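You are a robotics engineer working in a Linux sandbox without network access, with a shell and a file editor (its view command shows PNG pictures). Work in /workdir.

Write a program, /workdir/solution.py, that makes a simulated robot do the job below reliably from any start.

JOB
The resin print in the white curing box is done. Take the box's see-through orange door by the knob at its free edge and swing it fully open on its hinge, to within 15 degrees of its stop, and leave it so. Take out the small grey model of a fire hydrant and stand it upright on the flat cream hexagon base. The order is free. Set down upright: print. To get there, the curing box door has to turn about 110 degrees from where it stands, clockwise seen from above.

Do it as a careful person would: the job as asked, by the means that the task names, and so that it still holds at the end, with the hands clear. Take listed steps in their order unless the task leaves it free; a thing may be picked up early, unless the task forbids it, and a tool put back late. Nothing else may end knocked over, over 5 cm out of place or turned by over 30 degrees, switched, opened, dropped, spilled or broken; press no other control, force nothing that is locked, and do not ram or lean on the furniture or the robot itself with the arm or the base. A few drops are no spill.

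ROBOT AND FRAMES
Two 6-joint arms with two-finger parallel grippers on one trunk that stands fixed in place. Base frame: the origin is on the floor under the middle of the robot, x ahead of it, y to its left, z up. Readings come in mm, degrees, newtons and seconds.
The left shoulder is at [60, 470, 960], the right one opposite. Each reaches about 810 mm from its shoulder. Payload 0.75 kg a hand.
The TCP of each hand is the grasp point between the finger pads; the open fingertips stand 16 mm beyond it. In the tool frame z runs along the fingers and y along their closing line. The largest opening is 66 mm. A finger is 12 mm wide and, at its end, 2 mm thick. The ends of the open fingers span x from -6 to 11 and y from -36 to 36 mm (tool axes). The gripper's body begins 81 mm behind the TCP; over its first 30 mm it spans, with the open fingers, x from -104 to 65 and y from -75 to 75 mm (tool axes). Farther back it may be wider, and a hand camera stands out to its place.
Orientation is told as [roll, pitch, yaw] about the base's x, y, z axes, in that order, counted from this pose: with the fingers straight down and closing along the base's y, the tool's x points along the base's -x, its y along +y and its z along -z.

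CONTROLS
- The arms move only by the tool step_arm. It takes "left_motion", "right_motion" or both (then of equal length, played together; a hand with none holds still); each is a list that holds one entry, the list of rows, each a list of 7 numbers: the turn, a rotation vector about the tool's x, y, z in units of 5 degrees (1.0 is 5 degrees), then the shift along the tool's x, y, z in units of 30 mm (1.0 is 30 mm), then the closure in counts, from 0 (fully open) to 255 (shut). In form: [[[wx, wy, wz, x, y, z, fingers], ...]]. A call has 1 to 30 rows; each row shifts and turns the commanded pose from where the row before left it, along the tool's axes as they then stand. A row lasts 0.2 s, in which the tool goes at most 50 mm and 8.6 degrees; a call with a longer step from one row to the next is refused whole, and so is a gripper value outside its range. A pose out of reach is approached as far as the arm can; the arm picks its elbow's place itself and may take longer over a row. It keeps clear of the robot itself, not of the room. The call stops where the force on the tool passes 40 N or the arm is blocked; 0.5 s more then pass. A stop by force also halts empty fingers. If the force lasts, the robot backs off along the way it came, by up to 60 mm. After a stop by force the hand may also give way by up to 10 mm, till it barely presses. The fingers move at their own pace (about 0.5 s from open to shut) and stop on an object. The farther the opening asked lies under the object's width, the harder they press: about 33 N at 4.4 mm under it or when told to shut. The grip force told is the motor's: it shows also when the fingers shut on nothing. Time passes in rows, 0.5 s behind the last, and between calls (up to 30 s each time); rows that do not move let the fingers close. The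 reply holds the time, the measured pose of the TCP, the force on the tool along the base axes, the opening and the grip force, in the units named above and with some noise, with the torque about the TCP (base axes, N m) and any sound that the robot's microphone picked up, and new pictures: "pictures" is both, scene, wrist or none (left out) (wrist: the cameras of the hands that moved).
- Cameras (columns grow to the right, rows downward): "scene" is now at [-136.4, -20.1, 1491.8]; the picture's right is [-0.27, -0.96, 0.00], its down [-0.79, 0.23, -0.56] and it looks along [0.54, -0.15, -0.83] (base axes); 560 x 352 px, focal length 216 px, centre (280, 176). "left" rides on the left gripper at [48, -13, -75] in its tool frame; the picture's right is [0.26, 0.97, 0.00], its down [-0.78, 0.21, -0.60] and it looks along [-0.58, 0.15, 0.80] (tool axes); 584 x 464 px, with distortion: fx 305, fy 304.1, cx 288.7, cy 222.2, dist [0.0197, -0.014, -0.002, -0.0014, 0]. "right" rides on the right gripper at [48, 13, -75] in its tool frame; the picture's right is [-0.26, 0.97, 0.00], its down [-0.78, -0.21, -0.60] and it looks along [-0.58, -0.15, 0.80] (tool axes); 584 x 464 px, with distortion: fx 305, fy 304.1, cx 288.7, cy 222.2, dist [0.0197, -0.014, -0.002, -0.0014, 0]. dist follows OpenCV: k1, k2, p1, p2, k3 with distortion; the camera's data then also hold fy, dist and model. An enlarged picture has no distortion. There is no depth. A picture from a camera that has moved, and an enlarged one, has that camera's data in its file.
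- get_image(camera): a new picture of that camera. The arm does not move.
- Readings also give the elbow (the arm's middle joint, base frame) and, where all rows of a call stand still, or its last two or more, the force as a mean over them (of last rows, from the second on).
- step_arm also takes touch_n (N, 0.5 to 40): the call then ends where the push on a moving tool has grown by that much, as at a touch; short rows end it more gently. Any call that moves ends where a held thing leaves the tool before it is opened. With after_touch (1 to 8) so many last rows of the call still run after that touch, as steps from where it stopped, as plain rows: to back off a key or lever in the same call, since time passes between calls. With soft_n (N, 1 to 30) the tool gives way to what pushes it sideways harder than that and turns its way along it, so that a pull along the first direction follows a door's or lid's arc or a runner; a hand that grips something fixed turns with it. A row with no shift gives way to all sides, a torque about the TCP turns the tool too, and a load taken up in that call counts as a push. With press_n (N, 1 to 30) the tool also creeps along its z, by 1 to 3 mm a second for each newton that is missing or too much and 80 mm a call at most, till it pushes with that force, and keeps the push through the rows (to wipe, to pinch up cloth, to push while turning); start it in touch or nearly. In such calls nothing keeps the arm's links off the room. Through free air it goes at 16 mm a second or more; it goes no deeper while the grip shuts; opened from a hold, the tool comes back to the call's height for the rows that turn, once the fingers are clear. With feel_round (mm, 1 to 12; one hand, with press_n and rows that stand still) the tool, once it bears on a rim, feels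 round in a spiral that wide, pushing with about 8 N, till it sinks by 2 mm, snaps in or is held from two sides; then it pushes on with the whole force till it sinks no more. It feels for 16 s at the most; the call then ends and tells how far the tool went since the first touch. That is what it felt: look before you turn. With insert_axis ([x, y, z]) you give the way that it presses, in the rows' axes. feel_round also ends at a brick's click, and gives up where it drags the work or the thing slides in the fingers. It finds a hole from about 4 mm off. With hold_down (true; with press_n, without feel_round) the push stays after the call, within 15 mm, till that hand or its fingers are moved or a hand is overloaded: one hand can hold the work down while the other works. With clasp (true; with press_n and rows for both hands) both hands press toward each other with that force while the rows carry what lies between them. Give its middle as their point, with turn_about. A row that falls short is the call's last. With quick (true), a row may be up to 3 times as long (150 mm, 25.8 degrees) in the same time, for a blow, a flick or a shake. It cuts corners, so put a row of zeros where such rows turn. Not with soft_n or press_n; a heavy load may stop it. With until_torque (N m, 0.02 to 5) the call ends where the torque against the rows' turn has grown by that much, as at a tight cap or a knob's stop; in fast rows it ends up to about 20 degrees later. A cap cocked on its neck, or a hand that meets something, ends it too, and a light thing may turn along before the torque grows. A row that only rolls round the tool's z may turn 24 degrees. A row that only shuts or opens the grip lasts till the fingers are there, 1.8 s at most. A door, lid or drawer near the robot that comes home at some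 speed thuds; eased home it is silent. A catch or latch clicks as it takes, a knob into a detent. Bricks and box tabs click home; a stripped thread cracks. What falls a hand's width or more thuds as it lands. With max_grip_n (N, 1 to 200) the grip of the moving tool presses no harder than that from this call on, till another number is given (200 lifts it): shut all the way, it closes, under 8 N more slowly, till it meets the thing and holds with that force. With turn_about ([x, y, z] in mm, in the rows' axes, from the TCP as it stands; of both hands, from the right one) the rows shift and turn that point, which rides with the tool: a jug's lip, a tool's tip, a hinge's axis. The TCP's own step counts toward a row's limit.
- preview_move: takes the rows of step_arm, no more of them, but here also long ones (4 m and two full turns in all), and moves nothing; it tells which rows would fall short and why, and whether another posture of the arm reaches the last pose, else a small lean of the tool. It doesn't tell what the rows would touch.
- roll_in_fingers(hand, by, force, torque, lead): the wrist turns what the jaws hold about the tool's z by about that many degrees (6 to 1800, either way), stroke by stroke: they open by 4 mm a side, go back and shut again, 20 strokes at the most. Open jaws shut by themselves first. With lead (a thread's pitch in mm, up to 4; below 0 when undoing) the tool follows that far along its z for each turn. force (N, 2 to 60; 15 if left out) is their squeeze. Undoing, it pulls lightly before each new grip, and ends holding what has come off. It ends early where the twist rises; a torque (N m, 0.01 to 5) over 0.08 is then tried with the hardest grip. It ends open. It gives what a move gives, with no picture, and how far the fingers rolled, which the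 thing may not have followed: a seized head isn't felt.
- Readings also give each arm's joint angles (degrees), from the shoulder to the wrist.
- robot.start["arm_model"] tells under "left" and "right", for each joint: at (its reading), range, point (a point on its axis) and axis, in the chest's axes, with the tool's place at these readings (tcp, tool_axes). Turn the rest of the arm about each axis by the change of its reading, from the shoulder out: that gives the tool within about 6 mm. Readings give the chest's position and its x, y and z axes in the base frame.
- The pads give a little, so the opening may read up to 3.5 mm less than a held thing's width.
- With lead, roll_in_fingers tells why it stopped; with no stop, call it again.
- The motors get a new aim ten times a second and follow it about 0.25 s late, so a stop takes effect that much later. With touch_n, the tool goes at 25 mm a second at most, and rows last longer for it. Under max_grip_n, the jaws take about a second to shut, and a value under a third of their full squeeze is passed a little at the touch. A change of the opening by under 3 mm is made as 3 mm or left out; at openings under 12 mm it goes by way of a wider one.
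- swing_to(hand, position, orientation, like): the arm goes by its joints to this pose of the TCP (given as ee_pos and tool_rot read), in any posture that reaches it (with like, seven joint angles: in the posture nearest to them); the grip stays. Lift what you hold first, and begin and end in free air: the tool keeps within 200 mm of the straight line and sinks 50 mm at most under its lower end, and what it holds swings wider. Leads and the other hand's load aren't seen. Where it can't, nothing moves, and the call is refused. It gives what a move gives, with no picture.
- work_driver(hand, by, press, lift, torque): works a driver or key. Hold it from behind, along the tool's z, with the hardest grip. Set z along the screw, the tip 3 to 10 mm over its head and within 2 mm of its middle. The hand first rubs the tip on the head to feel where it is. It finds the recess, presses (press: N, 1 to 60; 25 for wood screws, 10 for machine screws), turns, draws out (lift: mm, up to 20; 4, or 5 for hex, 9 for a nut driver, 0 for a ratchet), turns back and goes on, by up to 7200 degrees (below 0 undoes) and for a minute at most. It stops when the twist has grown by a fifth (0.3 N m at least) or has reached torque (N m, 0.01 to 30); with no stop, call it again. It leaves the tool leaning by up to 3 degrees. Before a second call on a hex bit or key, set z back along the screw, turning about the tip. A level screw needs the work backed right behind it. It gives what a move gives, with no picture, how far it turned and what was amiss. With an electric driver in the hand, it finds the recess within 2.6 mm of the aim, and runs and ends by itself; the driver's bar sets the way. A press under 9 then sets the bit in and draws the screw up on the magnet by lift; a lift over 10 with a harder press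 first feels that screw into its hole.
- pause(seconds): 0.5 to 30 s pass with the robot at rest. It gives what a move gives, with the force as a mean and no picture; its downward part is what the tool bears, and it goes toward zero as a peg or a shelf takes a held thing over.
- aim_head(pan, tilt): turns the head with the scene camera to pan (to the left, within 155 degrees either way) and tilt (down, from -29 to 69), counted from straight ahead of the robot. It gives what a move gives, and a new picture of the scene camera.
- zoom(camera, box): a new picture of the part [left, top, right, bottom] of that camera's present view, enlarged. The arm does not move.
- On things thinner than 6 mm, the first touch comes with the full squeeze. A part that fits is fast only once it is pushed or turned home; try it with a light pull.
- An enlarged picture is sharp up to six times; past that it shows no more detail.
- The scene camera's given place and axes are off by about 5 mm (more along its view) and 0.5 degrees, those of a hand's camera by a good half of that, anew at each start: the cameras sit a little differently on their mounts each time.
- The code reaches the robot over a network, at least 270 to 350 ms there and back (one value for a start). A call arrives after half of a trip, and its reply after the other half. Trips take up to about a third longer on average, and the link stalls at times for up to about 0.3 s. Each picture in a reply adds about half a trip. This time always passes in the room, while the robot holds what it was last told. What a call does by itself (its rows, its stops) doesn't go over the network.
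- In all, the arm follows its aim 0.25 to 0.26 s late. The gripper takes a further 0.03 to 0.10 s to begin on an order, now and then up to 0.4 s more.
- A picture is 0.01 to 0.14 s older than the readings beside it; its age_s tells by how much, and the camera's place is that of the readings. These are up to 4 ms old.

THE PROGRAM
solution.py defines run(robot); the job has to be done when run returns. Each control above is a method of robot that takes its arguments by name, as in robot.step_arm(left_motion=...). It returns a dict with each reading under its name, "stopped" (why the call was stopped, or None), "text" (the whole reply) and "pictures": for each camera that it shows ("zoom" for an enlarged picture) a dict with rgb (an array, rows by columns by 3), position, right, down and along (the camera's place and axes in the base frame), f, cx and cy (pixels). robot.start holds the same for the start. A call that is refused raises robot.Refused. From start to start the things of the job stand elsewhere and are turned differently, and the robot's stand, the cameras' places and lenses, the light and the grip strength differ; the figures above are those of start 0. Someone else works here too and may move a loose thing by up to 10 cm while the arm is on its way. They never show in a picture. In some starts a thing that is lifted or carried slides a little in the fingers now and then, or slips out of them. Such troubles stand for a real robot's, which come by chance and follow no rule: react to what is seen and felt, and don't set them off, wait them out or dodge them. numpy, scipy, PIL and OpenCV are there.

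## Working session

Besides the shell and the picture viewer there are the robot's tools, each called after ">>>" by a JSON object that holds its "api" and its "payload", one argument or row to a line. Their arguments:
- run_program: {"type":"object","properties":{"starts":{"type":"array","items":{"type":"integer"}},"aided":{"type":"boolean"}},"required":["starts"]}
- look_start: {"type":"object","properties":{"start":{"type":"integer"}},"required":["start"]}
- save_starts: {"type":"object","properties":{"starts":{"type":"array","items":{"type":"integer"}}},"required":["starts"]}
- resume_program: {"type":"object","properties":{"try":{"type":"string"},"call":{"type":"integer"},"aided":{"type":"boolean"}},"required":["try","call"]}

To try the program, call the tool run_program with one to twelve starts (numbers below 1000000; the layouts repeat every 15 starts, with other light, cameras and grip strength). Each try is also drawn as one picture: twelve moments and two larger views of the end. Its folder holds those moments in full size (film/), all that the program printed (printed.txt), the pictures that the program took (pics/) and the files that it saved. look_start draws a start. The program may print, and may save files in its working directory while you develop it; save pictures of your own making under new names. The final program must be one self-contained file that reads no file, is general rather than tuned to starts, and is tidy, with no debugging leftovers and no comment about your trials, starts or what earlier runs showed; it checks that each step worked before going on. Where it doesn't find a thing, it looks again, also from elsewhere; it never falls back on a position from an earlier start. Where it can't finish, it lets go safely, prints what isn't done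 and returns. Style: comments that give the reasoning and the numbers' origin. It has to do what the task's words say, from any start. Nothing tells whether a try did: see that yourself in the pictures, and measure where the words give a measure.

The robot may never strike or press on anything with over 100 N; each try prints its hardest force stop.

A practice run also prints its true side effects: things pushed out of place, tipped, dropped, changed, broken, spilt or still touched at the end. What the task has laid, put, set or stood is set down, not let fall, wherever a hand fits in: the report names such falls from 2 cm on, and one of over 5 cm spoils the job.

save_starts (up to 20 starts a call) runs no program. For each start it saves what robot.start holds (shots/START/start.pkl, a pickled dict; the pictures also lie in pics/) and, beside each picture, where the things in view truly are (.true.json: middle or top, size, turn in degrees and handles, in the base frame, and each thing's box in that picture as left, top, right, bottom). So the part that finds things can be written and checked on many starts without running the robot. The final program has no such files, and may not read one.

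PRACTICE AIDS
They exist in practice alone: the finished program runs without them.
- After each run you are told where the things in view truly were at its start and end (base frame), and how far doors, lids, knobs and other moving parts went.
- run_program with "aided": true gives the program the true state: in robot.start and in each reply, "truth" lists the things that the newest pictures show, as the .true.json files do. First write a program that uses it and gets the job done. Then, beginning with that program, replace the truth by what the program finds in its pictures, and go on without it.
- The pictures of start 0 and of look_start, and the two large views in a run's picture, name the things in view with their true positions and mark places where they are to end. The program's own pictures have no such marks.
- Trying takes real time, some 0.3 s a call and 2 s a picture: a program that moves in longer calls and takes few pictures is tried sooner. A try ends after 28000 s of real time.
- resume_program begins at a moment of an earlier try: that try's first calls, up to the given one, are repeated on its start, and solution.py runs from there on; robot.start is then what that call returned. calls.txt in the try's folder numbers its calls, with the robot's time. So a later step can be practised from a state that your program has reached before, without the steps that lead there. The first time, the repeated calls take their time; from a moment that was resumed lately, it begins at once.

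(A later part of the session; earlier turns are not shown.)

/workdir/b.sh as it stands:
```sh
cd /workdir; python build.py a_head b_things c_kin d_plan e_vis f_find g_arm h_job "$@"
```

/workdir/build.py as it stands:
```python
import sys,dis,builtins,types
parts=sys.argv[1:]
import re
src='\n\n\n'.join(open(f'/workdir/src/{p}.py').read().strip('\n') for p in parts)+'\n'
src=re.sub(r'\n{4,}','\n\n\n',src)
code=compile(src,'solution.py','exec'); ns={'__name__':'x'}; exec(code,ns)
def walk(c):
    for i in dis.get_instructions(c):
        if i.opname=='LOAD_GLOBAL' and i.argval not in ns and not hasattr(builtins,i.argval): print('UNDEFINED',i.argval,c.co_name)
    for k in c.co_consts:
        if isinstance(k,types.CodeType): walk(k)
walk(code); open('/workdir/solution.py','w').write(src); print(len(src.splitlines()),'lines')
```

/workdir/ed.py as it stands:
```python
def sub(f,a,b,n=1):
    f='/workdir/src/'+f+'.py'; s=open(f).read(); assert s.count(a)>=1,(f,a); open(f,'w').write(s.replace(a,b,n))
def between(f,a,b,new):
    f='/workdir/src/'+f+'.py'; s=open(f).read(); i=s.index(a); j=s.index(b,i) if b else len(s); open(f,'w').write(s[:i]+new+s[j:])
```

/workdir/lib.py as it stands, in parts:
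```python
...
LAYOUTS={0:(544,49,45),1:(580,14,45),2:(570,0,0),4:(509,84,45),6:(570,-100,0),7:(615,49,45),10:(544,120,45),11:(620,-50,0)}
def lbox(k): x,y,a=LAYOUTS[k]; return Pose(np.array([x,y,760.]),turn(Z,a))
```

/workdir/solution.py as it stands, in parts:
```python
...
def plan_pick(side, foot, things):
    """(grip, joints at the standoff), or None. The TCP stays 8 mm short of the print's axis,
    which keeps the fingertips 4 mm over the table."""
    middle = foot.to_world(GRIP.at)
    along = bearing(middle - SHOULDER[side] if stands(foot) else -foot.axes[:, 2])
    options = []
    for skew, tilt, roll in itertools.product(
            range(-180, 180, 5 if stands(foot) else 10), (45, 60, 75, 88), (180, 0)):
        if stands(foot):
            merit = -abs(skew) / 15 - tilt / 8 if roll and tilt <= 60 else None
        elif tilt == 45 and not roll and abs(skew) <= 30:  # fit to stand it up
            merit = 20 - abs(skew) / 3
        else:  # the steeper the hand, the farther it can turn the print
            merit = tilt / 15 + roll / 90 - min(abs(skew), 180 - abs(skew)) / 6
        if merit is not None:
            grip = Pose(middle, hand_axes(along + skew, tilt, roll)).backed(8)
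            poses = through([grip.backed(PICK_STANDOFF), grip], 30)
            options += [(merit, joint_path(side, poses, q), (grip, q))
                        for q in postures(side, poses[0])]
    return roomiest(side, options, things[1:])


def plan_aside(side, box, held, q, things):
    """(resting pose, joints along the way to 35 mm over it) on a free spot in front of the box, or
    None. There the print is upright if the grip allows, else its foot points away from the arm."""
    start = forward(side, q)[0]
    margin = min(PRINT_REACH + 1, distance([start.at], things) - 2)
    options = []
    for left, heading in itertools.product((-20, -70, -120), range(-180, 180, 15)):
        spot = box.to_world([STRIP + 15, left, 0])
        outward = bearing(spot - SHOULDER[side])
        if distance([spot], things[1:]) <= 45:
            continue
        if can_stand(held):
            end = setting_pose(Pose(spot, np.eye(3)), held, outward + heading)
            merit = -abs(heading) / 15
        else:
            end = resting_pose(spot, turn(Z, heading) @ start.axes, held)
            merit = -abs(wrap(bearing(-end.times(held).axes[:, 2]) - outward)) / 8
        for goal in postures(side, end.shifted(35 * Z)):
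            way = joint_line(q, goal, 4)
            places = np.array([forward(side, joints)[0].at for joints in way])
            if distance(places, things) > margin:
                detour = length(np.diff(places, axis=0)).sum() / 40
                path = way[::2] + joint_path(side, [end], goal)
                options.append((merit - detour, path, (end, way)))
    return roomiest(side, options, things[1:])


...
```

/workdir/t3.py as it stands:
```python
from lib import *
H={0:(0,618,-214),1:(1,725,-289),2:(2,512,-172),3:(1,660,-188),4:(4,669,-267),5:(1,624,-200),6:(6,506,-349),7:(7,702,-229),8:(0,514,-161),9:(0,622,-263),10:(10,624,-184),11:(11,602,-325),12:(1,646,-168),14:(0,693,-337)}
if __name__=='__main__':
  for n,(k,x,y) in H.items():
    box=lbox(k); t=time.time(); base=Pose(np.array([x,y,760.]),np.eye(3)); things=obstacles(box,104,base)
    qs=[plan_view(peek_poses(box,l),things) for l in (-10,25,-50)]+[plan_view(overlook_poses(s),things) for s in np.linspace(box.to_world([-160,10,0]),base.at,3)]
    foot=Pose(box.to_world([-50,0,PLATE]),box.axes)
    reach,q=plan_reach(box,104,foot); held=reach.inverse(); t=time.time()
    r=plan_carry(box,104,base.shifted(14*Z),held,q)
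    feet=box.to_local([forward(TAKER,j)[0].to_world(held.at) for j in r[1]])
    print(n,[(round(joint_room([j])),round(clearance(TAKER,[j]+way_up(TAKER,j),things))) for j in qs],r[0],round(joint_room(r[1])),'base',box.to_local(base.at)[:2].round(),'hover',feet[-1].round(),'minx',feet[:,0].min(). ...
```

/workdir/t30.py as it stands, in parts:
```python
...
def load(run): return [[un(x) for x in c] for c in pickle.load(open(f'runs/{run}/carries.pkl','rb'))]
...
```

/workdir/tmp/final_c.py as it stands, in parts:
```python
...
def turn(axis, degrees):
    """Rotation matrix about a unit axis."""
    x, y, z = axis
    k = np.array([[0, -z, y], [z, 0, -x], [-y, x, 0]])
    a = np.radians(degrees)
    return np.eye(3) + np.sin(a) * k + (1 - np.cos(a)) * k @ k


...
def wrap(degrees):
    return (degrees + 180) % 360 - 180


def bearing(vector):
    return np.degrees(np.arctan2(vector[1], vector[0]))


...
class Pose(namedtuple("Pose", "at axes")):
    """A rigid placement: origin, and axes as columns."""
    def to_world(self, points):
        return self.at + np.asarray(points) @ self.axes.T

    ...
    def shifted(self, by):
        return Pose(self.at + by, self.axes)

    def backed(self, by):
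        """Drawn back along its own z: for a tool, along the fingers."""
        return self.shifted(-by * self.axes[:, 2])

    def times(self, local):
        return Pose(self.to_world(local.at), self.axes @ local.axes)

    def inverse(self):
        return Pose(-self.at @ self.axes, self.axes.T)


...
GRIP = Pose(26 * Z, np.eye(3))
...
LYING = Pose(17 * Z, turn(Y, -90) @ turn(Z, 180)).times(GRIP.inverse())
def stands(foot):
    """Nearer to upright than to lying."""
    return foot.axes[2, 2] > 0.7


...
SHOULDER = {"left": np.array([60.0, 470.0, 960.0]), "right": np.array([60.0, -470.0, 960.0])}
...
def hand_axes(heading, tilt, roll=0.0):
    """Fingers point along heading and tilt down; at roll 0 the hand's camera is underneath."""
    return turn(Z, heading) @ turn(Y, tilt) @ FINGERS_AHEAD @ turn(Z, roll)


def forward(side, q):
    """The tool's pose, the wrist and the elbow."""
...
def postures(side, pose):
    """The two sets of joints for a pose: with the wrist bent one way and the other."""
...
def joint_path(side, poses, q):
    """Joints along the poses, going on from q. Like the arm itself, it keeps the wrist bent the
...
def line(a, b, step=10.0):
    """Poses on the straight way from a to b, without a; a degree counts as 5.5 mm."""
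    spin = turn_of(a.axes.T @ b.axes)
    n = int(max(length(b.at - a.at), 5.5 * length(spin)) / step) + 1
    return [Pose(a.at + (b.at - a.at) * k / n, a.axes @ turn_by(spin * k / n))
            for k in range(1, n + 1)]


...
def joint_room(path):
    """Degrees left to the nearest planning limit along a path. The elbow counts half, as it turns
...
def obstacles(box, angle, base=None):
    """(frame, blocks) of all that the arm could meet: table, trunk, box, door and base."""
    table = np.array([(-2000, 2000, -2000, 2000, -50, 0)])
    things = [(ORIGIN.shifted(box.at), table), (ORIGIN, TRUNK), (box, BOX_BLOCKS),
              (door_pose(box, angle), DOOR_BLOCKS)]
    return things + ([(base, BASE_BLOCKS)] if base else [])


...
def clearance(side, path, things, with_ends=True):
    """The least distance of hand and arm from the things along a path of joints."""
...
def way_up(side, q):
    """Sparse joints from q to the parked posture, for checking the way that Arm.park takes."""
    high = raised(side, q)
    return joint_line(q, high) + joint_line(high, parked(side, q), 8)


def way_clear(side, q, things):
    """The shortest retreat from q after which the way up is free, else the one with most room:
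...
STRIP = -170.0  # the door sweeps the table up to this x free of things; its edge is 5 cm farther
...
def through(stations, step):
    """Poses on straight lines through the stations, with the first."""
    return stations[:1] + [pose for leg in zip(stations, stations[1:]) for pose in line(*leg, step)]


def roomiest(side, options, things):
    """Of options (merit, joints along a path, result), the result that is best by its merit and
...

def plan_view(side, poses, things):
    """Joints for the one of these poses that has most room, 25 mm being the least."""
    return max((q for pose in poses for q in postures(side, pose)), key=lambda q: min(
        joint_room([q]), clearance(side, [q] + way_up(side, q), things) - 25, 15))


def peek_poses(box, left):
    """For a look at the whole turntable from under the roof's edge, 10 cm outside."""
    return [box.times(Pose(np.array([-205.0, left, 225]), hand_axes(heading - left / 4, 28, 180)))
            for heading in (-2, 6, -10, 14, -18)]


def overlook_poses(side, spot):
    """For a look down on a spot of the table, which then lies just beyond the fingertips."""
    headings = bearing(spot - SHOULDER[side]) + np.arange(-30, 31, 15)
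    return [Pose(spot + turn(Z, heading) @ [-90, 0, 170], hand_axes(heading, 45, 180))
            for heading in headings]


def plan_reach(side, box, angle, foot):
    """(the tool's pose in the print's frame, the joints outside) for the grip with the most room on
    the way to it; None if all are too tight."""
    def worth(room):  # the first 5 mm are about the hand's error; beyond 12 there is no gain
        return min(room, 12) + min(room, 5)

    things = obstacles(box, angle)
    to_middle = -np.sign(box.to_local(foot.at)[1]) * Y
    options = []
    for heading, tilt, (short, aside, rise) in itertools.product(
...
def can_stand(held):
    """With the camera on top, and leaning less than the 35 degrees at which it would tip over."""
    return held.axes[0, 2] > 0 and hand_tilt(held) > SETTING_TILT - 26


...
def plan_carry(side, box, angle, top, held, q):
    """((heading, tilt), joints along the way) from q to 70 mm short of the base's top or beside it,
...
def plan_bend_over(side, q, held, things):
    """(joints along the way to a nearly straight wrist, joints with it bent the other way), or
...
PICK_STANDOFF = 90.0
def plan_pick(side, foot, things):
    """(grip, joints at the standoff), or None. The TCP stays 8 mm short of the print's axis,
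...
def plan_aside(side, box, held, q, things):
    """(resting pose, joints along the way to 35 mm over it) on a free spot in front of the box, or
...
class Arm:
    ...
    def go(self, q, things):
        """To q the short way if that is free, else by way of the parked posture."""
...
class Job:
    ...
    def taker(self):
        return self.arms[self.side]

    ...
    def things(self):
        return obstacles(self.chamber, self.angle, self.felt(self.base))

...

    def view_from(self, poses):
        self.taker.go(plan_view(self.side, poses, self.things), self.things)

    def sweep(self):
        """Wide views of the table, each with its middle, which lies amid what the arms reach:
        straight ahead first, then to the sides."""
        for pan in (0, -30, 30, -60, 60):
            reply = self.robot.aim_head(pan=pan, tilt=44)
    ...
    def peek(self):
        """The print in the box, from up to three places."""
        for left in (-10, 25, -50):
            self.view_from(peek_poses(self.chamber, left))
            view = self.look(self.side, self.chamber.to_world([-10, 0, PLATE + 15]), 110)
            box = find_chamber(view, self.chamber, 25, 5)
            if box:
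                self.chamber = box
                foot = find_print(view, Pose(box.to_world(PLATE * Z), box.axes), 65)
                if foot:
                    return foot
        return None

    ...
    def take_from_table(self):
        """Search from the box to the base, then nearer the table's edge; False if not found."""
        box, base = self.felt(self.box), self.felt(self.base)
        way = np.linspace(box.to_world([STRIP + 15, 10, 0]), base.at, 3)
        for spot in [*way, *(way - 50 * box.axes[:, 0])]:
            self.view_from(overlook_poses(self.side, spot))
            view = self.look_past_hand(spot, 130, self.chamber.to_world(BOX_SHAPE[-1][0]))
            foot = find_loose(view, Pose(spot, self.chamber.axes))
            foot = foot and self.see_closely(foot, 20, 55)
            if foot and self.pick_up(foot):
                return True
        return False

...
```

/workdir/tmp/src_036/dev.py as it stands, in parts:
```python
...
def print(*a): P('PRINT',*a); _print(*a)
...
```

View /workdir/runs/036_start148/film.png

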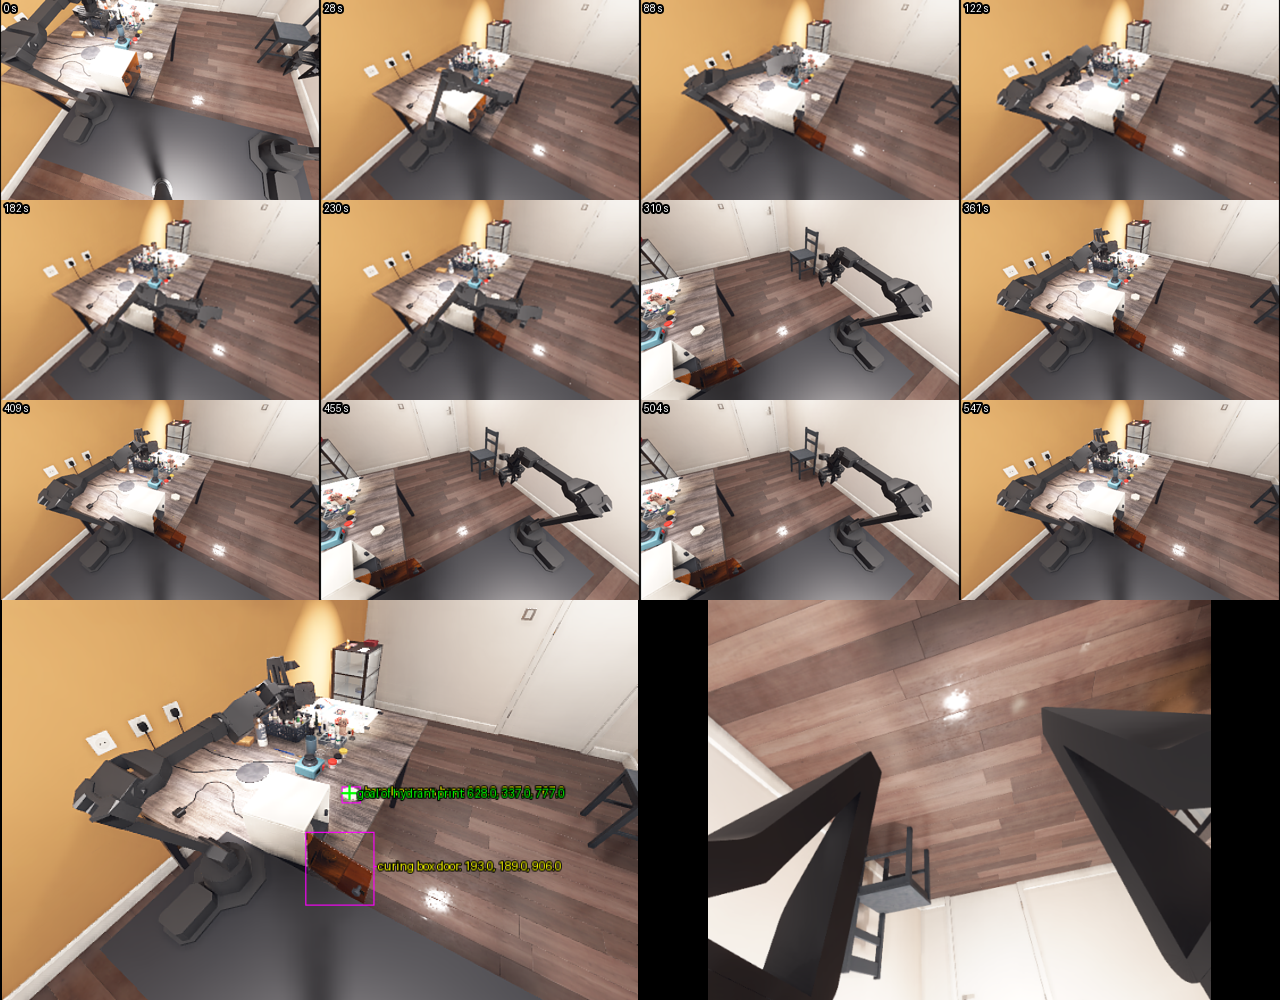

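```bash
cd /workdir; sed -n 62,125p runs/036_start148/calls.txt | cut -c1-230; ls runs/036_start148/pics | tail -5; grep -hi "no way\|refus" runs/0[23]*/calls.txt runs/0[23]*/printed.txt | cut -c1-200 | sort | uniq -c | sort -rn | head -20
```

```text
62 136.2 s step_arm
63 136.5 s zoom
64 138.9 s step_arm
65 139.2 s zoom
66 141.2 s step_arm
67 141.5 s zoom
68 143.9 s step_arm
69 144.2 s zoom
70 147.8 s step_arm
71 151.1 s step_arm
72 152.9 s step_arm
73 154.6 s step_arm
74 161.0 s step_arm
75 161.3 s zoom
76 163.4 s aim_head
77 163.9 s zoom
78 164.6 s zoom
79 166.5 s aim_head
80 167.0 s zoom
81 169.3 s aim_head
82 169.8 s zoom
83 170.5 s zoom
84 171.0 s zoom
85 176.0 s swing_to
86 181.8 s step_arm
87 182.2 s zoom
88 189.1 s step_arm
89 190.2 s swing_to
90 196.1 s step_arm
91 196.4 s zoom
92 203.1 s step_arm
93 206.7 s swing_to
94 207.8 s swing_to
95 208.4 s zoom
96 210.5 s aim_head
97 211.0 s zoom
98 211.6 s zoom
99 213.5 s aim_head
100 214.0 s zoom
101 216.3 s aim_head
102 216.8 s zoom
103 217.5 s zoom
104 218.0 s zoom
105 224.2 s swing_to
106 230.1 s step_arm
107 230.4 s zoom
108 237.0 s step_arm
109 238.2 s swing_to
110 244.1 s step_arm
111 244.4 s zoom
112 251.1 s step_arm
113 254.7 s swing_to
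114 255.8 s swing_to
115 256.4 s zoom
116 258.5 s aim_head
117 259.0 s zoom
118 259.6 s zoom
119 261.5 s aim_head
120 262.0 s zoom
121 264.4 s aim_head
122 264.9 s zoom
123 265.5 s zoom
124 266.0 s zoom
125 272.5 s swing_to
268_zoom.png
271_zoom.json
271_zoom.png
276_zoom.json
276_zoom.png
      9 Trouble: it found no way there; nothing moved.
```

```bash
cd /workdir && python - <<'E'
import pickle,glob
d=pickle.load(open(sorted(glob.glob('shots/*/start.pkl'))[0],'rb'))
for j in d['arm_model']['left']['joints'] if 'joints' in d['arm_model']['left'] else d['arm_model']['left'].items(): print(j)
E
cat > t34.py <<'E'
from t3 import *
LAYOUTS[13]=(292,409,97); H[13]=(13,628,337)
for n,(k,x,y) in H.items():
    side='left' if n==13 else 'right'
    for box in [lbox(k)]+([Pose(np.array([287,407,760.]),turn(Z,99)),Pose(np.array([301,420,760.]),turn(Z,90))] if n==13 else []):
        base=Pose(np.array([x,y,760.]),np.eye(3)); things=obstacles(box,104,base)
        way=np.linspace(box.to_world([STRIP+15,10,0]),base.at,3)
        qs=[plan_view(side,peek_poses(box,l),things) for l in (-10,25,-50)]+[plan_view(side,overlook_poses(side,s),things) for s in [*way,*(way-50*box.axes[:,0])]]
        print(n,[(round(joint_room([j])),round(clearance(side,[j]+way_up(side,j),things))) for j in qs])
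        if n==13:
            for j in qs: print('    ',np.round(j),np.round(way_clear(side,j,things)[-1]))
E
python t34.py
```

```text
('at', [55.15, 32.64, 0.0, 52.0, 0.02, 96.31, 55.07])
('range', [[-175.0, 175.0], [-104.0, 70.0], [0.0, 0.0], [2.0, 178.0], [-175.0, 175.0], [-105.0, 126.0], [-175.0, 175.0]])
('point', [[60.0, 470.0, -48.1], [60.0, 470.0, 0.0], [60.0, 470.0, 0.0], [181.1, 296.0, 220.5], [294.9, 132.6, 239.1], [351.8, 50.9, 248.5], [350.8, 52.3, 143.7]])
('axis', [[0.0, 0.0, -1.0], [0.8207, 0.5714, 0.0], [0.0, 0.0, 0.0], [0.8207, 0.5714, 0.0], [-0.5689, 0.8171, -0.0933], [0.8207, 0.5714, -0.0004], [0.0099, -0.0135, 0.9999]])
('slides', [False, False, False, False, False, False, False])
('tcp', [349.9, 53.6, 48.8])
('tool_axes', [[-1.0, 0.0005, 0.0091], [0.0006, 0.9999, 0.0135], [-0.0091, 0.0135, -0.9999]])
0 [(17, 52), (5, 39), (22, 69), (32, 61), (32, 44), (30, 45), (32, 106), (32, 81), (32, 84)]
1 [(21, 70), (7, 51), (19, 73), (32, 68), (16, 42), (18, 45), (32, 114), (32, 68), (25, 75)]
2 [(23, 74), (20, 51), (32, 77), (32, 77), (32, 50), (32, 110), (32, 85), (32, 85), (32, 65)]
3 [(21, 70), (7, 51), (19, 73), (32, 68), (16, 62), (19, 77), (32, 114), (32, 51), (16, 54)]
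4 [(24, 52), (10, 39), (15, 68), (32, 54), (32, 43), (26, 99), (32, 99), (32, 88), (32, 126)]
5 [(21, 70), (7, 51), (19, 73), (32, 68), (15, 53), (17, 82), (32, 114), (32, 47), (32, 53)]
6 [(35, 69), (34, 44), (41, 76), (32, 65), (33, 58), (34, 61), (33, 80), (32, 85), (29, 78)]
7 [(19, 70), (5, 51), (17, 73), (16, 83), (27, 40), (19, 49), (32, 115), (32, 79), (26, 85)]
8 [(17, 52), (5, 39), (22, 69), (32, 61), (32, 85), (32, 66), (32, 106), (32, 44), (32, 94)]
9 [(17, 52), (5, 39), (22, 69), (32, 61), (32, 56), (31, 73), (32, 106), (32, 95), (32, 112)]
10 [(22, 52), (8, 39), (24, 65), (16, 73), (31, 61), (27, 82), (32, 101), (32, 107), (32, 122)]
11 [(27, 70), (25, 47), (35, 76), (32, 68), (32, 71), (32, 63), (32, 83), (32, 88), (32, 88)]
12 [(21, 70), (7, 51), (19, 73), (32, 68), (16, 60), (19, 55), (32, 114), (32, 42), (16, 41)]
14 [(17, 52), (5, 39), (22, 69), (32, 61), (32, 51), (25, 118), (32, 106), (32, 94), (31, 129)]
13 [(-4, 52), (-4, 18), (-10, 61), (16, 0), (34, 0), (32, 48), (21, 0), (33, 0), (31, 62)]
     [-61.  34.  75.  39. 121.  42.] [-61.  34.  75.  39. 121.  42.]
     [-65.  31.  80.  35. 121.  38.] [-65.  31.  80.  35. 121.  38.]
     [-54.  41.  62.  38. 127.  43.] [-54.  41.  62.  38. 127.  43.]
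     [  1. -23. 152. -58.  53. -69.] [  1. -63. 168. -47.  68. -91.]
     [  2.  -4. 134. -64.  41. -77.] [  2. -29. 156. -61.  42. -81.]
     [  4.  17. 105. -56.  38. -94.] [  4.  17. 105. -56.  38. -94.]
     [-12. -17. 147. -61.  47. -72.] [-12. -50. 165. -51.  56. -88.]
     [ -5.  -0. 129. -63.  39. -79.] [   1.  -15.  117.  -44.   61. -104.]
     [ -2.  20. 100. -54.  39. -96.] [ -2.  20. 100. -54.  39. -96.]
13 [(-5, 52), (-5, 18), (-12, 54), (16, 0), (34, 0), (32, 55), (21, 0), (33, 0), (31, 56)]
     [-60.  35.  74.  38. 122.  41.] [-60.  35.  74.  38. 122.  41.]
     [-64.  32.  78.  34. 122.  37.] [-64.  32.  78.  34. 122.  37.]
     [-54.  42.  60.  38. 129.  43.] [-54.  42.  60.  38. 129.  43.]
     [  1. -23. 152. -58.  53. -69.] [  1. -63. 168. -47.  67. -91.]
     [  2.  -4. 134. -64.  41. -77.] [  2. -29. 156. -61.  42. -81.]
     [  4.  17. 105. -56.  38. -94.] [  4.  17. 105. -56.  38. -94.]
     [-12. -16. 147. -61.  47. -72.] [-12. -49. 165. -51.  55. -88.]
     [ -5.   0. 129. -63.  39. -79.] [   1.  -15.  116.  -44.   60. -104.]
     [ -2.  20. 100. -54.  39. -97.] [ -2.  20. 100. -54.  39. -97.]
13 [(2, 52), (-3, 28), (-5, 80), (14, 0), (33, 0), (32, 30), (18, 0), (34, 0), (32, 43)]
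     [-64.  28.  85.  40. 115.  42.] [-64.  28.  85.  40. 115.  42.]
     [-66.  28.  85.  33. 120.  35.] [-66.  28.  85.  33. 120.  35.]
     [-58.  36.  71.  40. 122.  44.] [-58.  36.  71.  40. 122.  44.]
     [  5. -26. 154. -56.  56. -68.] [  5. -68. 169. -46.  73. -92.]
     [  3.  -5. 135. -64.  41. -76.] [  3. -31. 157. -60.  43. -81.]
     [  4.  17. 105. 124. -38.  86.] [  4.  17. 105. 124. -38.  86.]
     [ -9. -20. 150. -60.  50. -71.] [ -9. -56. 167. -49.  61. -90.]
     [ -4.  -2. 132. -64.  40. -78.] [ -4. -26. 154. -62.  40. -80.]
     [ -2.  19. 101. -55.  39. -96.] [ -2.  19. 101. -55.  39. -96.]
```

```bash
cd /workdir && cat > /tmp/e.py <<'E'
import sys; sys.path.insert(0,'/workdir')
from ed import *
between('d_plan','def plan_view(','def plan_reach(','''def plan_view(side, poses, things):
    """Joints for the first of these poses that has ample room, else for the one with most, or None.
    The things may be 2 cm off; the last 8 degrees lead to the ends of the wrist's range."""
    best, best_room = None, -8.0
    for q in [q for pose in poses for q in postures(side, pose)]:
        room = min(joint_room([q]), 15)
        if room > best_room:
            room = min(room, clearance(side, [q] + way_up(side, q), things) - 25)
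            if room > best_room:
                best, best_room = q, room
    return best


def peek_poses(box, left):
    """For a look at the whole turntable from under the roof's edge, 10 cm outside."""
    return [box.times(Pose(np.array([-205.0, left, 225]), hand_axes(heading - left / 4, 28, 180)))
            for heading in (-2, 6, -10, 14, -18, -26)]


def overlook_poses(side, spot):
    """For a look down on a spot of the table, which then lies just beyond the fingertips: from
    the shoulder's side first, then from all round."""
    headings = bearing(spot - SHOULDER[side]) + np.arange(-30, 330, 15)
    return [Pose(spot + turn(Z, heading) @ [-90, 0, 170], hand_axes(heading, 45, 180))
            for heading in headings]


''')
sub('h_job','''    def view_from(self, poses):
        self.taker.go(plan_view(self.side, poses, self.things), self.things)
''','''    def view_from(self, poses):
        """Take the hand to one of these poses; False if it has room at none."""
        q = plan_view(self.side, poses, self.things)
        if q is not None:
            self.taker.go(q, self.things)
        return q is not None
''')
sub('h_job','''            self.view_from(peek_poses(self.chamber, left))
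''','''            if not self.view_from(peek_poses(self.chamber, left)):
                continue
''')
sub('h_job','''            self.view_from(overlook_poses(self.side, spot))
''','''            if not self.view_from(overlook_poses(self.side, spot)):
                continue
''')
E
python /tmp/e.py; sh b.sh; cat > t34.py <<'E'
from t3 import *
LAYOUTS[13]=(292,409,97); H[13]=(13,628,337)
for n,(k,x,y) in H.items():
    side='left' if n==13 else 'right'
    for box in [lbox(k)]+([Pose(np.array([283,403,760.]),turn(Z,104)),Pose(np.array([301,420,760.]),turn(Z,90))] if n==13 else []):
        base=Pose(np.array([x,y,760.]),np.eye(3)); things=obstacles(box,104,base)
        way=np.linspace(box.to_world([STRIP+15,10,0]),base.at,3)
        qs=[plan_view(side,peek_poses(box,l),things) for l in (-10,25,-50)]+[plan_view(side,overlook_poses(side,s),things) for s in [*way,*(way-50*box.axes[:,0])]]
        print(n,[None if j is None else (round(wrap(bearing(forward(side,j)[0].axes[:,2])-bearing(box.axes[:,0]))),round(joint_room([j])),round(clearance(side,[j]+way_up(side,j),things))) for j in qs])
E
python t34.py
cat > t35.py <<'E'
from t3 import *
from multiprocessing import Pool
LAYOUTS[13]=(292,409,97); H[13]=(13,628,337)
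def chain(a):
    n,k=a; rng=np.random.default_rng(k); lay,x,y=H[n]; box=lbox(lay); side='left' if n==13 else 'right'
    base=Pose(np.array([x,y,760.]),np.eye(3)); things=obstacles(box,105,base); top=base.shifted(14*Z)
    loc=[rng.uniform(-195,-135),rng.uniform(-150,30),0]; yaw=rng.uniform(0,360); up=k%5==0
    foot=Pose(box.to_world(loc),turn(Z,yaw)@box.axes); foot=foot if up else foot.times(LYING); log=[n,k,np.round(loc[:2]),'up' if up else round(yaw)]
    for i in range(4):
        r=plan_pick(side,foot,things) or plan_pick(side,foot,things[:-1])
        if r is None: return log+['NO PICK']
        grip,q=r; held=grip.inverse().times(foot); log.append(f"pick t{-np.degrees(np.arcsin(grip.axes[2,2])):.0f} h{wrap(bearing(grip.axes[:,2])-bearing(box.axes[:,0])):.0f}")
        w=way_clear(side,q,things); c=clearance(side,w[3:]+way_up(side,w[-1]),things)
        if c<15: log.append(f'WAYIN {c:.0f}')
        q=joint_path(side,line(forward(side,q)[0],grip)+[grip.shifted(35*Z)],q)[-1]
        if not(stands(foot) and can_stand(held)):
            p=plan_aside(side,box,held,q,things)
            if p is None: log.append('no aside')
            else: q=p[1][-1]
            if not can_stand(held):
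                if p: foot=p[0].times(held)
                log.append(f'turned {wrap(bearing(-foot.axes[:,2])-bearing(box.axes[:,0])):.0f}'); continue
        r=plan_carry(side,box,105,top,held,q)
        if not r:
            b=plan_bend_over(side,q,held,things); r=b and plan_carry(side,box,105,top,held,b[1])
        if r: return log+['ok']
        p=plan_aside(side,box,held,q,things); log.append('no carry')
        if p: foot=p[0].times(held)
    return log+['STUCK']
if __name__=='__main__':
    for r in Pool(2).map(chain,[(int(n),k) for n in sys.argv[2:] for k in range(int(sys.argv[1]))],1): print(*r)
E
time OMP_NUM_THREADS=1 OPENBLAS_NUM_THREADS=1 python t35.py 30 13
```

```text
1631 lines
0 [(-15, 17, 52), (0, 5, 39), (18, 22, 69), (34, 32, 61), (-39, 32, 44), (-50, 30, 45), (34, 32, 106), (-40, 32, 81), (-52, 32, 84)]
1 [(16, 21, 70), (8, 7, 51), (10, 19, 73), (28, 32, 68), (-32, 16, 42), (-60, 18, 45), (28, 32, 114), (-49, 32, 68), (-62, 25, 75)]
2 [(0, 23, 74), (8, 20, 51), (10, 32, 77), (24, 32, 77), (14, 32, 50), (63, 32, 110), (28, 32, 85), (18, 32, 85), (7, 32, 65)]
3 [(16, 21, 70), (8, 7, 51), (10, 19, 73), (28, 32, 68), (3, 16, 62), (-5, 19, 77), (28, 32, 114), (-43, 32, 51), (-36, 16, 54)]
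4 [(-16, 24, 52), (0, 10, 39), (18, 15, 68), (39, 32, 54), (-40, 32, 43), (-57, 26, 99), (39, 32, 99), (-41, 32, 88), (-59, 32, 126)]
5 [(16, 21, 70), (8, 7, 51), (10, 19, 73), (28, 32, 68), (-26, 15, 53), (-4, 17, 82), (28, 32, 114), (-42, 32, 47), (-51, 32, 53)]
6 [(0, 35, 69), (8, 34, 44), (10, 41, 76), (17, 32, 65), (2, 33, 58), (-15, 34, 61), (21, 33, 80), (6, 32, 85), (-13, 29, 78)]
7 [(16, 19, 70), (8, 5, 51), (10, 17, 73), (14, 16, 83), (-44, 27, 40), (-54, 19, 49), (28, 32, 115), (-45, 32, 79), (-56, 26, 85)]
8 [(-15, 17, 52), (0, 5, 39), (18, 22, 69), (34, 32, 61), (26, 32, 85), (-41, 32, 66), (34, 32, 106), (-34, 32, 44), (-42, 32, 94)]
9 [(-15, 17, 52), (0, 5, 39), (18, 22, 69), (34, 32, 61), (-41, 32, 56), (-55, 31, 73), (34, 32, 106), (-42, 32, 95), (-57, 32, 112)]
10 [(-16, 22, 52), (0, 8, 39), (26, 24, 65), (23, 16, 73), (-35, 31, 61), (-48, 27, 82), (39, 32, 101), (-36, 32, 107), (-50, 32, 122)]
11 [(0, 27, 70), (8, 25, 47), (10, 35, 76), (17, 32, 68), (61, 32, 71), (-15, 32, 63), (20, 32, 83), (4, 32, 88), (-14, 32, 88)]
12 [(16, 21, 70), (8, 7, 51), (10, 19, 73), (28, 32, 68), (5, 16, 60), (-3, 19, 55), (28, 32, 114), (-41, 32, 42), (-34, 16, 41)]
14 [(-15, 17, 52), (0, 5, 39), (18, 22, 69), (34, 32, 61), (-46, 32, 51), (-63, 25, 118), (34, 32, 106), (-48, 32, 94), (-66, 31, 129)]
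13 [(-24, 2, 42), (-16, -4, 18), (-14, -5, 69), (-4, 4, 45), (-45, 28, 61), (-140, 32, 48), (-9, -2, 45), (-66, 33, 55), (-145, 31, 62)]
13 [(-24, -3, 42), None, None, (-10, 3, 30), (-52, 27, 62), (-147, 32, 49), (90, 6, 21), (-72, 32, 43), (-151, 30, 45)]
13 [(-24, 7, 42), (-8, -3, 28), (-14, 1, 78), (3, 6, 63), (-38, 29, 55), (-58, 27, 43), (-3, 1, 61), (-59, 34, 69), (-138, 32, 43)]
13 0 [-157. -101.] up pick t45 h-57 ok
13 1 [-164.   21.] 52 pick t75 h52 turned -38 pick t45 h-18 ok
13 2 [-179.  -96.] 293 pick t45 h-57 ok
13 3 [-190. -107.] 288 pick t45 h-62 ok
13 4 [-138.  -58.] 351 pick t45 h-9 ok
13 5 [-147.   -5.] up pick t45 h-16 ok
13 6 [-163.  -88.] 133 pick t75 h-47 turned -152 pick t75 h28 turned -152 pick t75 h28 turned -152 pick t75 h28 turned -152 STUCK
13 7 [-157.   11.] 279 pick t88 h99 WAYIN 1 turned -156 pick t75 h24 turned -141 pick t75 h39 turned -126 pick t75 h54 turned -126 STUCK
13 8 [-175.   28.] 115 pick t88 h-65 turned -170 pick t75 h10 turned -140 pick t75 h40 turned -125 pick t75 h55 turned -125 STUCK
13 9 [-143.  -98.] 217 pick t60 h37 turned -128 pick t75 h52 turned -128 pick t75 h52 turned -128 pick t75 h52 turned -128 STUCK
13 10 [-138. -113.] up pick t45 h-19 ok
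13 11 [-187.  -60.] 217 pick t88 h37 turned -143 pick t75 h37 turned -143 pick t75 h37 turned -143 pick t75 h37 turned -143 STUCK
13 12 [-180.   20.] 68 pick t45 h68 ok
13 13 [-143.    4.] 292 pick t75 h-28 turned -83 pick t75 h-43 turned -83 pick t75 h-43 turned -83 pick t75 h-43 turned -83 STUCK
13 14 [-145.  -85.] 253 pick t60 h33 turned -122 pick t75 h58 turned -122 pick t75 h58 turned -122 pick t75 h58 turned -122 STUCK
13 15 [-153.   -3.] up pick t45 h-17 ok
13 16 [-161.  -72.] 34 pick t45 h4 ok
13 17 [-144. -121.] 201 pick t60 h21 turned -129 pick t75 h51 turned -129 pick t75 h51 turned -129 pick t75 h51 turned -129 STUCK
13 18 [-171.  -21.] 101 pick t88 h-79 WAYIN 15 turned -139 pick t60 h41 turned -139 pick t60 h41 turned -139 pick t60 h41 turned -139 STUCK
13 19 [-170.   17.] 99 pick t88 h89 WAYIN 14 turned -96 pick t88 h84 WAYIN 2 turned -141 pick t60 h39 turned -141 pick t60 h39 turned -141 STUCK
13 20 [-178.  -67.] up pick t45 h-43 ok
13 21 [-148.  -41.] 256 pick t60 h36 turned -134 pick t60 h46 turned -134 pick t60 h46 turned -134 pick t60 h46 turned -134 STUCK
13 22 [-173. -114.] 32 pick t75 h32 turned -28 pick t45 h-28 ok
13 23 [-153.  -35.] 46 pick t60 h46 turned -44 pick t45 h-44 ok
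13 24 [-175.  -77.] 207 pick t88 h27 turned -138 pick t60 h42 turned -138 pick t60 h42 turned -138 pick t60 h42 turned -138 STUCK
13 25 [-185. -150.] up pick t45 h-86 ok
13 26 [-166. -108.] 24 pick t45 h-6 ok
13 27 [-153.  -94.] 44 pick t60 h44 turned -46 pick t45 h-46 ok
13 28 [-144.    9.] 276 pick t75 h-14 turned -114 pick t60 h46 turned -129 pick t60 h51 turned -129 pick t60 h51 turned -129 STUCK
13 29 [-192.  -59.] 187 pick t88 h7 turned -158 pick t75 h22 turned -143 pick t75 h37 turned -143 pick t75 h37 turned -143 STUCK
real	1m22.258s
user	2m30.214s
sys	0m10.334s
```

```bash
cd /workdir && OMP_NUM_THREADS=1 OPENBLAS_NUM_THREADS=1 python t35.py 20 0 2 7 > tmp/chain_old.txt; cat > /tmp/e.py <<'E'
import sys; sys.path.insert(0,'/workdir')
from ed import *
sub('d_plan','''            options += [(merit, joint_path(side, poses, q), (grip, q))
                        for q in postures(side, poses[0])]''','''            options += [(merit, way_up(side, q)[::2] + joint_path(side, poses, q), (grip, q))
                        for q in postures(side, poses[0])]''')
sub('d_plan','''There the print is upright if the grip allows, else its foot points away from the arm."""''','''There the print is upright if the grip allows. Else its foot points the way that the hand
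    can come: away from the shoulder, but from the table's front."""''')
sub('d_plan','''        outward = bearing(spot - SHOULDER[side])
''','''        outward = bearing(box.axes[:, 0])
        outward += np.clip(wrap(bearing(spot - SHOULDER[side]) - outward), -50, 50)
''')
E
python /tmp/e.py; sh b.sh; awk 'length>100' solution.py; OMP_NUM_THREADS=1 OPENBLAS_NUM_THREADS=1 python t35.py 20 0 2 7 > tmp/chain_new.txt; for f in old new; do echo $f $(grep -c "ok$" tmp/chain_$f.txt) $(grep -c WAYIN tmp/chain_$f.txt) $(grep -o pick tmp/chain_$f.txt | wc -l); grep -v "ok$" tmp/chain_$f.txt; done;  OMP_NUM_THREADS=1 OPENBLAS_NUM_THREADS=1 python t35.py 30 13
```

```text
1633 lines
old 50 0 110
0 6 [-163.  -88.] 133 pick t75 h-47 turned 133 pick t75 h-47 turned 133 pick t75 h-47 turned 133 pick t75 h-47 turned 133 STUCK
2 6 [-163.  -88.] 133 pick t75 h-47 turned 148 pick t75 h-32 turned 148 pick t75 h-32 turned 148 pick t75 h-32 turned 148 STUCK
2 7 [-157.   11.] 279 pick t60 h59 turned -96 pick t75 h34 turned -96 pick t75 h34 turned -96 pick t75 h34 turned -96 STUCK
2 14 [-145.  -85.] 253 pick t60 h33 turned 178 pick t75 h-2 turned 148 pick t75 h-32 turned 148 pick t75 h-32 turned 148 STUCK
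7 6 [-163.  -88.] 133 pick t75 h-47 turned 133 pick t75 h-47 turned 133 pick t75 h-47 turned 133 pick t75 h-47 turned 133 STUCK
7 7 [-157.   11.] 279 pick t60 h59 turned -96 pick t60 h44 turned -96 pick t60 h44 turned -96 pick t60 h44 turned -96 STUCK
7 9 [-143.  -98.] 217 pick t60 h27 turned -128 pick t60 h42 turned -128 pick t60 h42 turned -128 pick t60 h42 turned -128 STUCK
7 11 [-187.  -60.] 217 pick t75 h37 turned -143 pick t75 h37 turned -143 pick t75 h37 turned -143 pick t75 h37 turned -143 STUCK
7 14 [-145.  -85.] 253 pick t60 h33 turned -107 pick t60 h33 turned -107 pick t60 h33 turned -107 pick t60 h33 turned -107 STUCK
7 17 [-144. -121.] 201 pick t60 h21 turned -144 pick t60 h36 turned -144 pick t60 h36 turned -144 pick t60 h36 turned -144 STUCK
new 47 0 115
0 6 [-163.  -88.] 133 pick t75 h-47 turned 133 pick t75 h-47 turned 133 pick t75 h-47 turned 133 pick t75 h-47 turned 133 STUCK
0 8 [-175.   28.] 115 pick t45 h85 no aside no carry pick t45 h85 no aside no carry pick t45 h85 no aside no carry pick t45 h85 no aside no carry STUCK
0 9 [-143.  -98.] 217 pick t60 h37 turned -113 pick t75 h67 turned -98 pick t75 h72 turned -98 pick t75 h72 turned -98 STUCK
0 11 [-187.  -60.] 217 pick t88 h37 turned -113 pick t75 h67 turned -98 pick t75 h72 turned -98 pick t75 h72 turned -98 STUCK
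0 17 [-144. -121.] 201 pick t60 h21 turned -114 pick t75 h66 turned -99 pick t75 h71 turned -84 pick t75 h66 turned -69 STUCK
2 6 [-163.  -88.] 133 pick t75 h-47 turned 148 pick t75 h-32 turned 148 pick t75 h-32 turned 148 pick t75 h-32 turned 148 STUCK
2 14 [-145.  -85.] 253 pick t45 h73 turned -92 pick t60 h88 turned -92 pick t60 h88 turned -92 pick t60 h88 turned -92 STUCK
7 6 [-163.  -88.] 133 pick t75 h-47 turned 133 pick t75 h-47 turned 133 pick t75 h-47 turned 133 pick t75 h-47 turned 133 STUCK
7 7 [-157.   11.] 279 pick t60 h59 turned -96 pick t60 h44 turned -96 pick t60 h44 turned -96 pick t60 h44 turned -96 STUCK
7 9 [-143.  -98.] 217 pick t60 h27 turned -128 pick t60 h42 turned -128 pick t60 h42 turned -128 pick t60 h42 turned -128 STUCK
7 11 [-187.  -60.] 217 pick t75 h37 turned -143 pick t75 h37 turned -143 pick t75 h37 turned -143 pick t75 h37 turned -143 STUCK
7 14 [-145.  -85.] 253 pick t60 h33 turned -107 pick t60 h33 turned -107 pick t60 h33 turned -107 pick t60 h33 turned -107 STUCK
7 17 [-144. -121.] 201 pick t60 h21 turned -144 pick t60 h36 turned -144 pick t60 h36 turned -144 pick t60 h36 turned -144 STUCK
13 0 [-157. -101.] up pick t45 h-57 ok
13 1 [-164.   21.] 52 pick t75 h52 turned -38 pick t45 h-18 ok
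13 2 [-179.  -96.] 293 pick t45 h-57 ok
13 3 [-190. -107.] 288 pick t45 h-62 ok
13 4 [-138.  -58.] 351 pick t45 h-9 ok
13 5 [-147.   -5.] up pick t45 h-16 ok
13 6 [-163.  -88.] 133 pick t75 h-47 turned -152 pick t75 h28 turned -122 pick t75 h58 turned -122 pick t75 h58 turned -122 STUCK
13 7 [-157.   11.] 279 pick t88 h99 WAYIN 1 turned -81 pick t75 h-51 turned -51 pick t45 h-21 ok
13 8 [-175.   28.] 115 pick t88 h-65 turned -65 pick t75 h-45 turned -50 pick t45 h-20 ok
13 9 [-143.  -98.] 217 pick t60 h37 turned -128 pick t75 h52 turned -128 pick t75 h52 turned -128 pick t75 h52 turned -128 STUCK
13 10 [-138. -113.] up pick t45 h-19 ok
13 11 [-187.  -60.] 217 pick t88 h37 turned -68 pick t75 h-48 turned -53 pick t45 h-23 ok
13 12 [-180.   20.] 68 pick t45 h68 ok
13 13 [-143.    4.] 292 pick t75 h-28 turned -53 pick t45 h-23 ok
13 14 [-145.  -85.] 253 pick t60 h33 turned -92 pick t60 h-52 turned -47 pick t45 h-37 ok
13 15 [-153.   -3.] up pick t45 h-17 ok
13 16 [-161.  -72.] 34 pick t45 h4 ok
13 17 [-144. -121.] 201 pick t60 h21 turned -129 pick t75 h51 turned -129 pick t75 h51 turned -129 pick t75 h51 turned -129 STUCK
13 18 [-171.  -21.] 101 pick t75 h-79 turned -94 pick t60 h46 turned -94 pick t60 h46 turned -94 pick t60 h46 turned -94 STUCK
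13 19 [-170.   17.] 99 pick t75 h79 WAYIN 15 turned -21 pick t45 h-21 ok
13 20 [-178.  -67.] up pick t45 h-43 ok
13 21 [-148.  -41.] 256 pick t60 h36 turned -89 pick t75 h-49 turned -44 pick t45 h-24 ok
13 22 [-173. -114.] 32 pick t75 h32 turned -43 pick t45 h-23 ok
13 23 [-153.  -35.] 46 pick t60 h46 turned -44 pick t45 h-44 ok
13 24 [-175.  -77.] 207 pick t88 h27 turned -78 pick t75 h-48 turned -48 pick t45 h-18 ok
13 25 [-185. -150.] up pick t45 h-86 ok
13 26 [-166. -108.] 24 pick t45 h-6 ok
13 27 [-153.  -94.] 44 pick t60 h44 turned -46 pick t45 h-36 ok
13 28 [-144.    9.] 276 pick t75 h-14 turned -54 pick t45 h-24 ok
13 29 [-192.  -59.] 187 pick t88 h7 turned -68 pick t75 h-48 turned -53 pick t45 h-23 ok
```

```bash
cd /workdir && cat > t36.py <<'E'
from t3 import *
from multiprocessing import Pool
LAYOUTS[13]=(292,409,97); H[13]=(13,628,337)
def look(a):
    n,k=a; rng=np.random.default_rng(k); lay,x,y=H[n]; box=lbox(lay); side='left' if n==13 else 'right'
    base=Pose(np.array([x,y,760.]),np.eye(3)); things=obstacles(box,105,base)
    loc=[rng.uniform(-195,-135),rng.uniform(-150,30),0]; yaw=rng.uniform(0,360)
    foot=Pose(box.to_world(loc),turn(Z,yaw)@box.axes).times(LYING); middle=foot.to_world(GRIP.at); along=bearing(-foot.axes[:,2]); out=[]
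    t=time.process_time()
    for tilt,roll,end in itertools.product((60,75,88),(180,0),(0,180)):
        options=[]
        for skew in range(-80,81,10):
            grip=Pose(middle,hand_axes(along+end+skew,tilt,roll)).backed(8); poses=through([grip.backed(PICK_STANDOFF),grip],30)
            options+=[(-abs(skew)/6,way_up(side,q)[::2]+joint_path(side,poses,q),(grip,q,skew)) for q in postures(side,poses[0])]
        r=roomiest(side,options,things[1:])
        if not r: continue
        grip,q,skew=r; held=grip.inverse().times(foot)
        q=joint_path(side,line(forward(side,q)[0],grip)+[grip.shifted(35*Z)],q)[-1]
        p=plan_aside(side,box,held,q,things)
        out.append((tilt,roll,end,skew,'STAND' if can_stand(held) else p and round(wrap(bearing(-p[0].times(held).axes[:,2])-bearing(box.axes[:,0])))))
    return n,k,np.round(loc[:2]),round(yaw),round(time.process_time()-t),out
for r in Pool(2).map(look,[(0,6),(0,8),(0,9),(0,11),(2,6),(2,14),(7,6),(7,7),(7,9),(7,11),(7,17),(13,6),(13,9),(13,18)],1): print(*r)
E
time OMP_NUM_THREADS=1 OPENBLAS_NUM_THREADS=1 python t36.py
```

```text
0 6 [-163.  -88.] 133 16 [(60, 180, 0, -60, 73), (60, 180, 180, 30, 103), (60, 0, 0, -60, 28), (60, 0, 180, 0, 118), (75, 180, 0, -80, 88), (75, 180, 180, 0, 133), (75, 0, 0, -80, 58), (75, 0, 180, 0, 148), (88, 180, 0, -80, 103), (88, 180, 180, 10, 43), (88, 0, 0, 80, 133), (88, 0, 180, 10, 43)]
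0 8 [-175.   28.] 115 13 [(60, 180, 0, -40, 55), (60, 180, 180, 60, 70), (60, 0, 0, -40, 'STAND'), (60, 0, 180, 60, 70), (75, 180, 0, -50, 25), (75, 180, 180, 50, 85), (75, 0, 0, -40, 10), (75, 0, 180, 60, 70), (88, 180, 0, -70, -20), (88, 180, 180, 20, 130), (88, 0, 0, 20, -5), (88, 0, 180, 0, 40)]
0 9 [-143.  -98.] 217 6 [(60, 180, 180, 0, -113), (60, 0, 180, 20, -128), (75, 180, 180, 30, -143), (75, 0, 180, 30, -143)]
0 11 [-187.  -60.] 217 11 [(60, 180, 180, 0, -113), (60, 0, 0, 60, -23), (60, 0, 180, 0, -113), (75, 180, 0, 60, -83), (75, 180, 180, 0, -98), (75, 0, 0, 60, -83), (75, 0, 180, 0, -98), (88, 180, 0, 30, -53), (88, 180, 180, 0, -113), (88, 0, 0, 0, -53), (88, 0, 180, 20, -53)]
2 6 [-163.  -88.] 133 9 [(60, 180, 0, -80, 88), (60, 180, 180, 0, 133), (60, 0, 0, -80, 58), (60, 0, 180, 0, 133), (75, 180, 180, 0, 148), (75, 0, 0, -80, 58), (75, 0, 180, 0, 148), (88, 180, 180, 10, 43), (88, 0, 180, 10, 148)]
2 14 [-145.  -85.] 253 11 [(60, 180, 0, 80, -47), (60, 180, 180, -50, -92), (60, 0, 0, 60, -107), (60, 0, 180, -40, -47), (75, 180, 0, 60, -107), (75, 180, 180, -70, -107), (75, 0, 0, 60, -92)]
7 6 [-163.  -88.] 133 5 [(60, 180, 0, -80, 88), (60, 180, 180, 0, 133), (60, 0, 0, -80, 43), (60, 0, 180, 0, 133), (75, 180, 0, -80, 88), (75, 180, 180, 0, 133), (75, 0, 0, -80, 58), (75, 0, 180, 0, 148)]
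7 7 [-157.   11.] 279 5 [(60, 180, 0, 70, -51), (60, 180, 180, -40, -96), (60, 0, 0, 70, -21), (60, 0, 180, -40, -96), (75, 180, 0, 60, -96), (75, 180, 180, -50, -96), (75, 0, 0, 80, -51), (75, 0, 180, -40, -111)]
7 9 [-143.  -98.] 217 3 [(60, 180, 180, -10, -128), (60, 0, 180, 0, -143), (75, 180, 180, -30, -143), (75, 0, 180, -70, -143)]
7 11 [-187.  -60.] 217 6 [(60, 180, 0, 80, -38), (60, 180, 180, 0, -128), (60, 0, 0, 60, -23), (60, 0, 180, 0, -128), (75, 180, 0, 70, -98), (75, 180, 180, 0, -143), (75, 0, 0, 70, -83), (75, 0, 180, 0, -143), (88, 180, 0, 30, None), (88, 180, 180, 0, None), (88, 0, 0, 0, None), (88, 0, 180, 20, None)]
7 17 [-144. -121.] 201 2 [(60, 180, 180, 0, -144), (60, 0, 180, 0, -159), (75, 180, 180, 0, -159), (75, 0, 180, -40, -159)]
13 6 [-163.  -88.] 133 19 [(60, 180, 0, -70, 13), (60, 180, 180, 0, -122), (60, 0, 0, -50, 'STAND'), (60, 0, 180, 0, 178), (75, 180, 0, -80, 28), (75, 180, 180, 0, -152), (75, 0, 0, -60, 133), (75, 0, 180, 0, 163), (88, 180, 0, 0, 58), (88, 180, 180, 0, 73), (88, 0, 0, 0, 73), (88, 0, 180, 0, 58)]
13 9 [-143.  -98.] 217 8 [(60, 180, 180, 0, -128), (60, 0, 180, -30, -143), (75, 180, 180, 20, -128), (75, 0, 180, -80, -113)]
13 18 [-171.  -21.] 101 15 [(60, 180, 0, -30, -4), (60, 180, 180, 40, -169), (60, 0, 0, -20, 'STAND'), (60, 0, 180, 40, 86), (75, 180, 0, -30, -19), (75, 180, 180, 30, -169), (75, 0, 0, -30, -19), (75, 0, 180, 0, -94), (88, 180, 0, 0, -49), (88, 180, 180, 30, -109), (88, 0, 0, 0, -79), (88, 0, 180, 0, -64)]
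real	1m8.678s
user	2m5.673s
sys	0m3.992s
```

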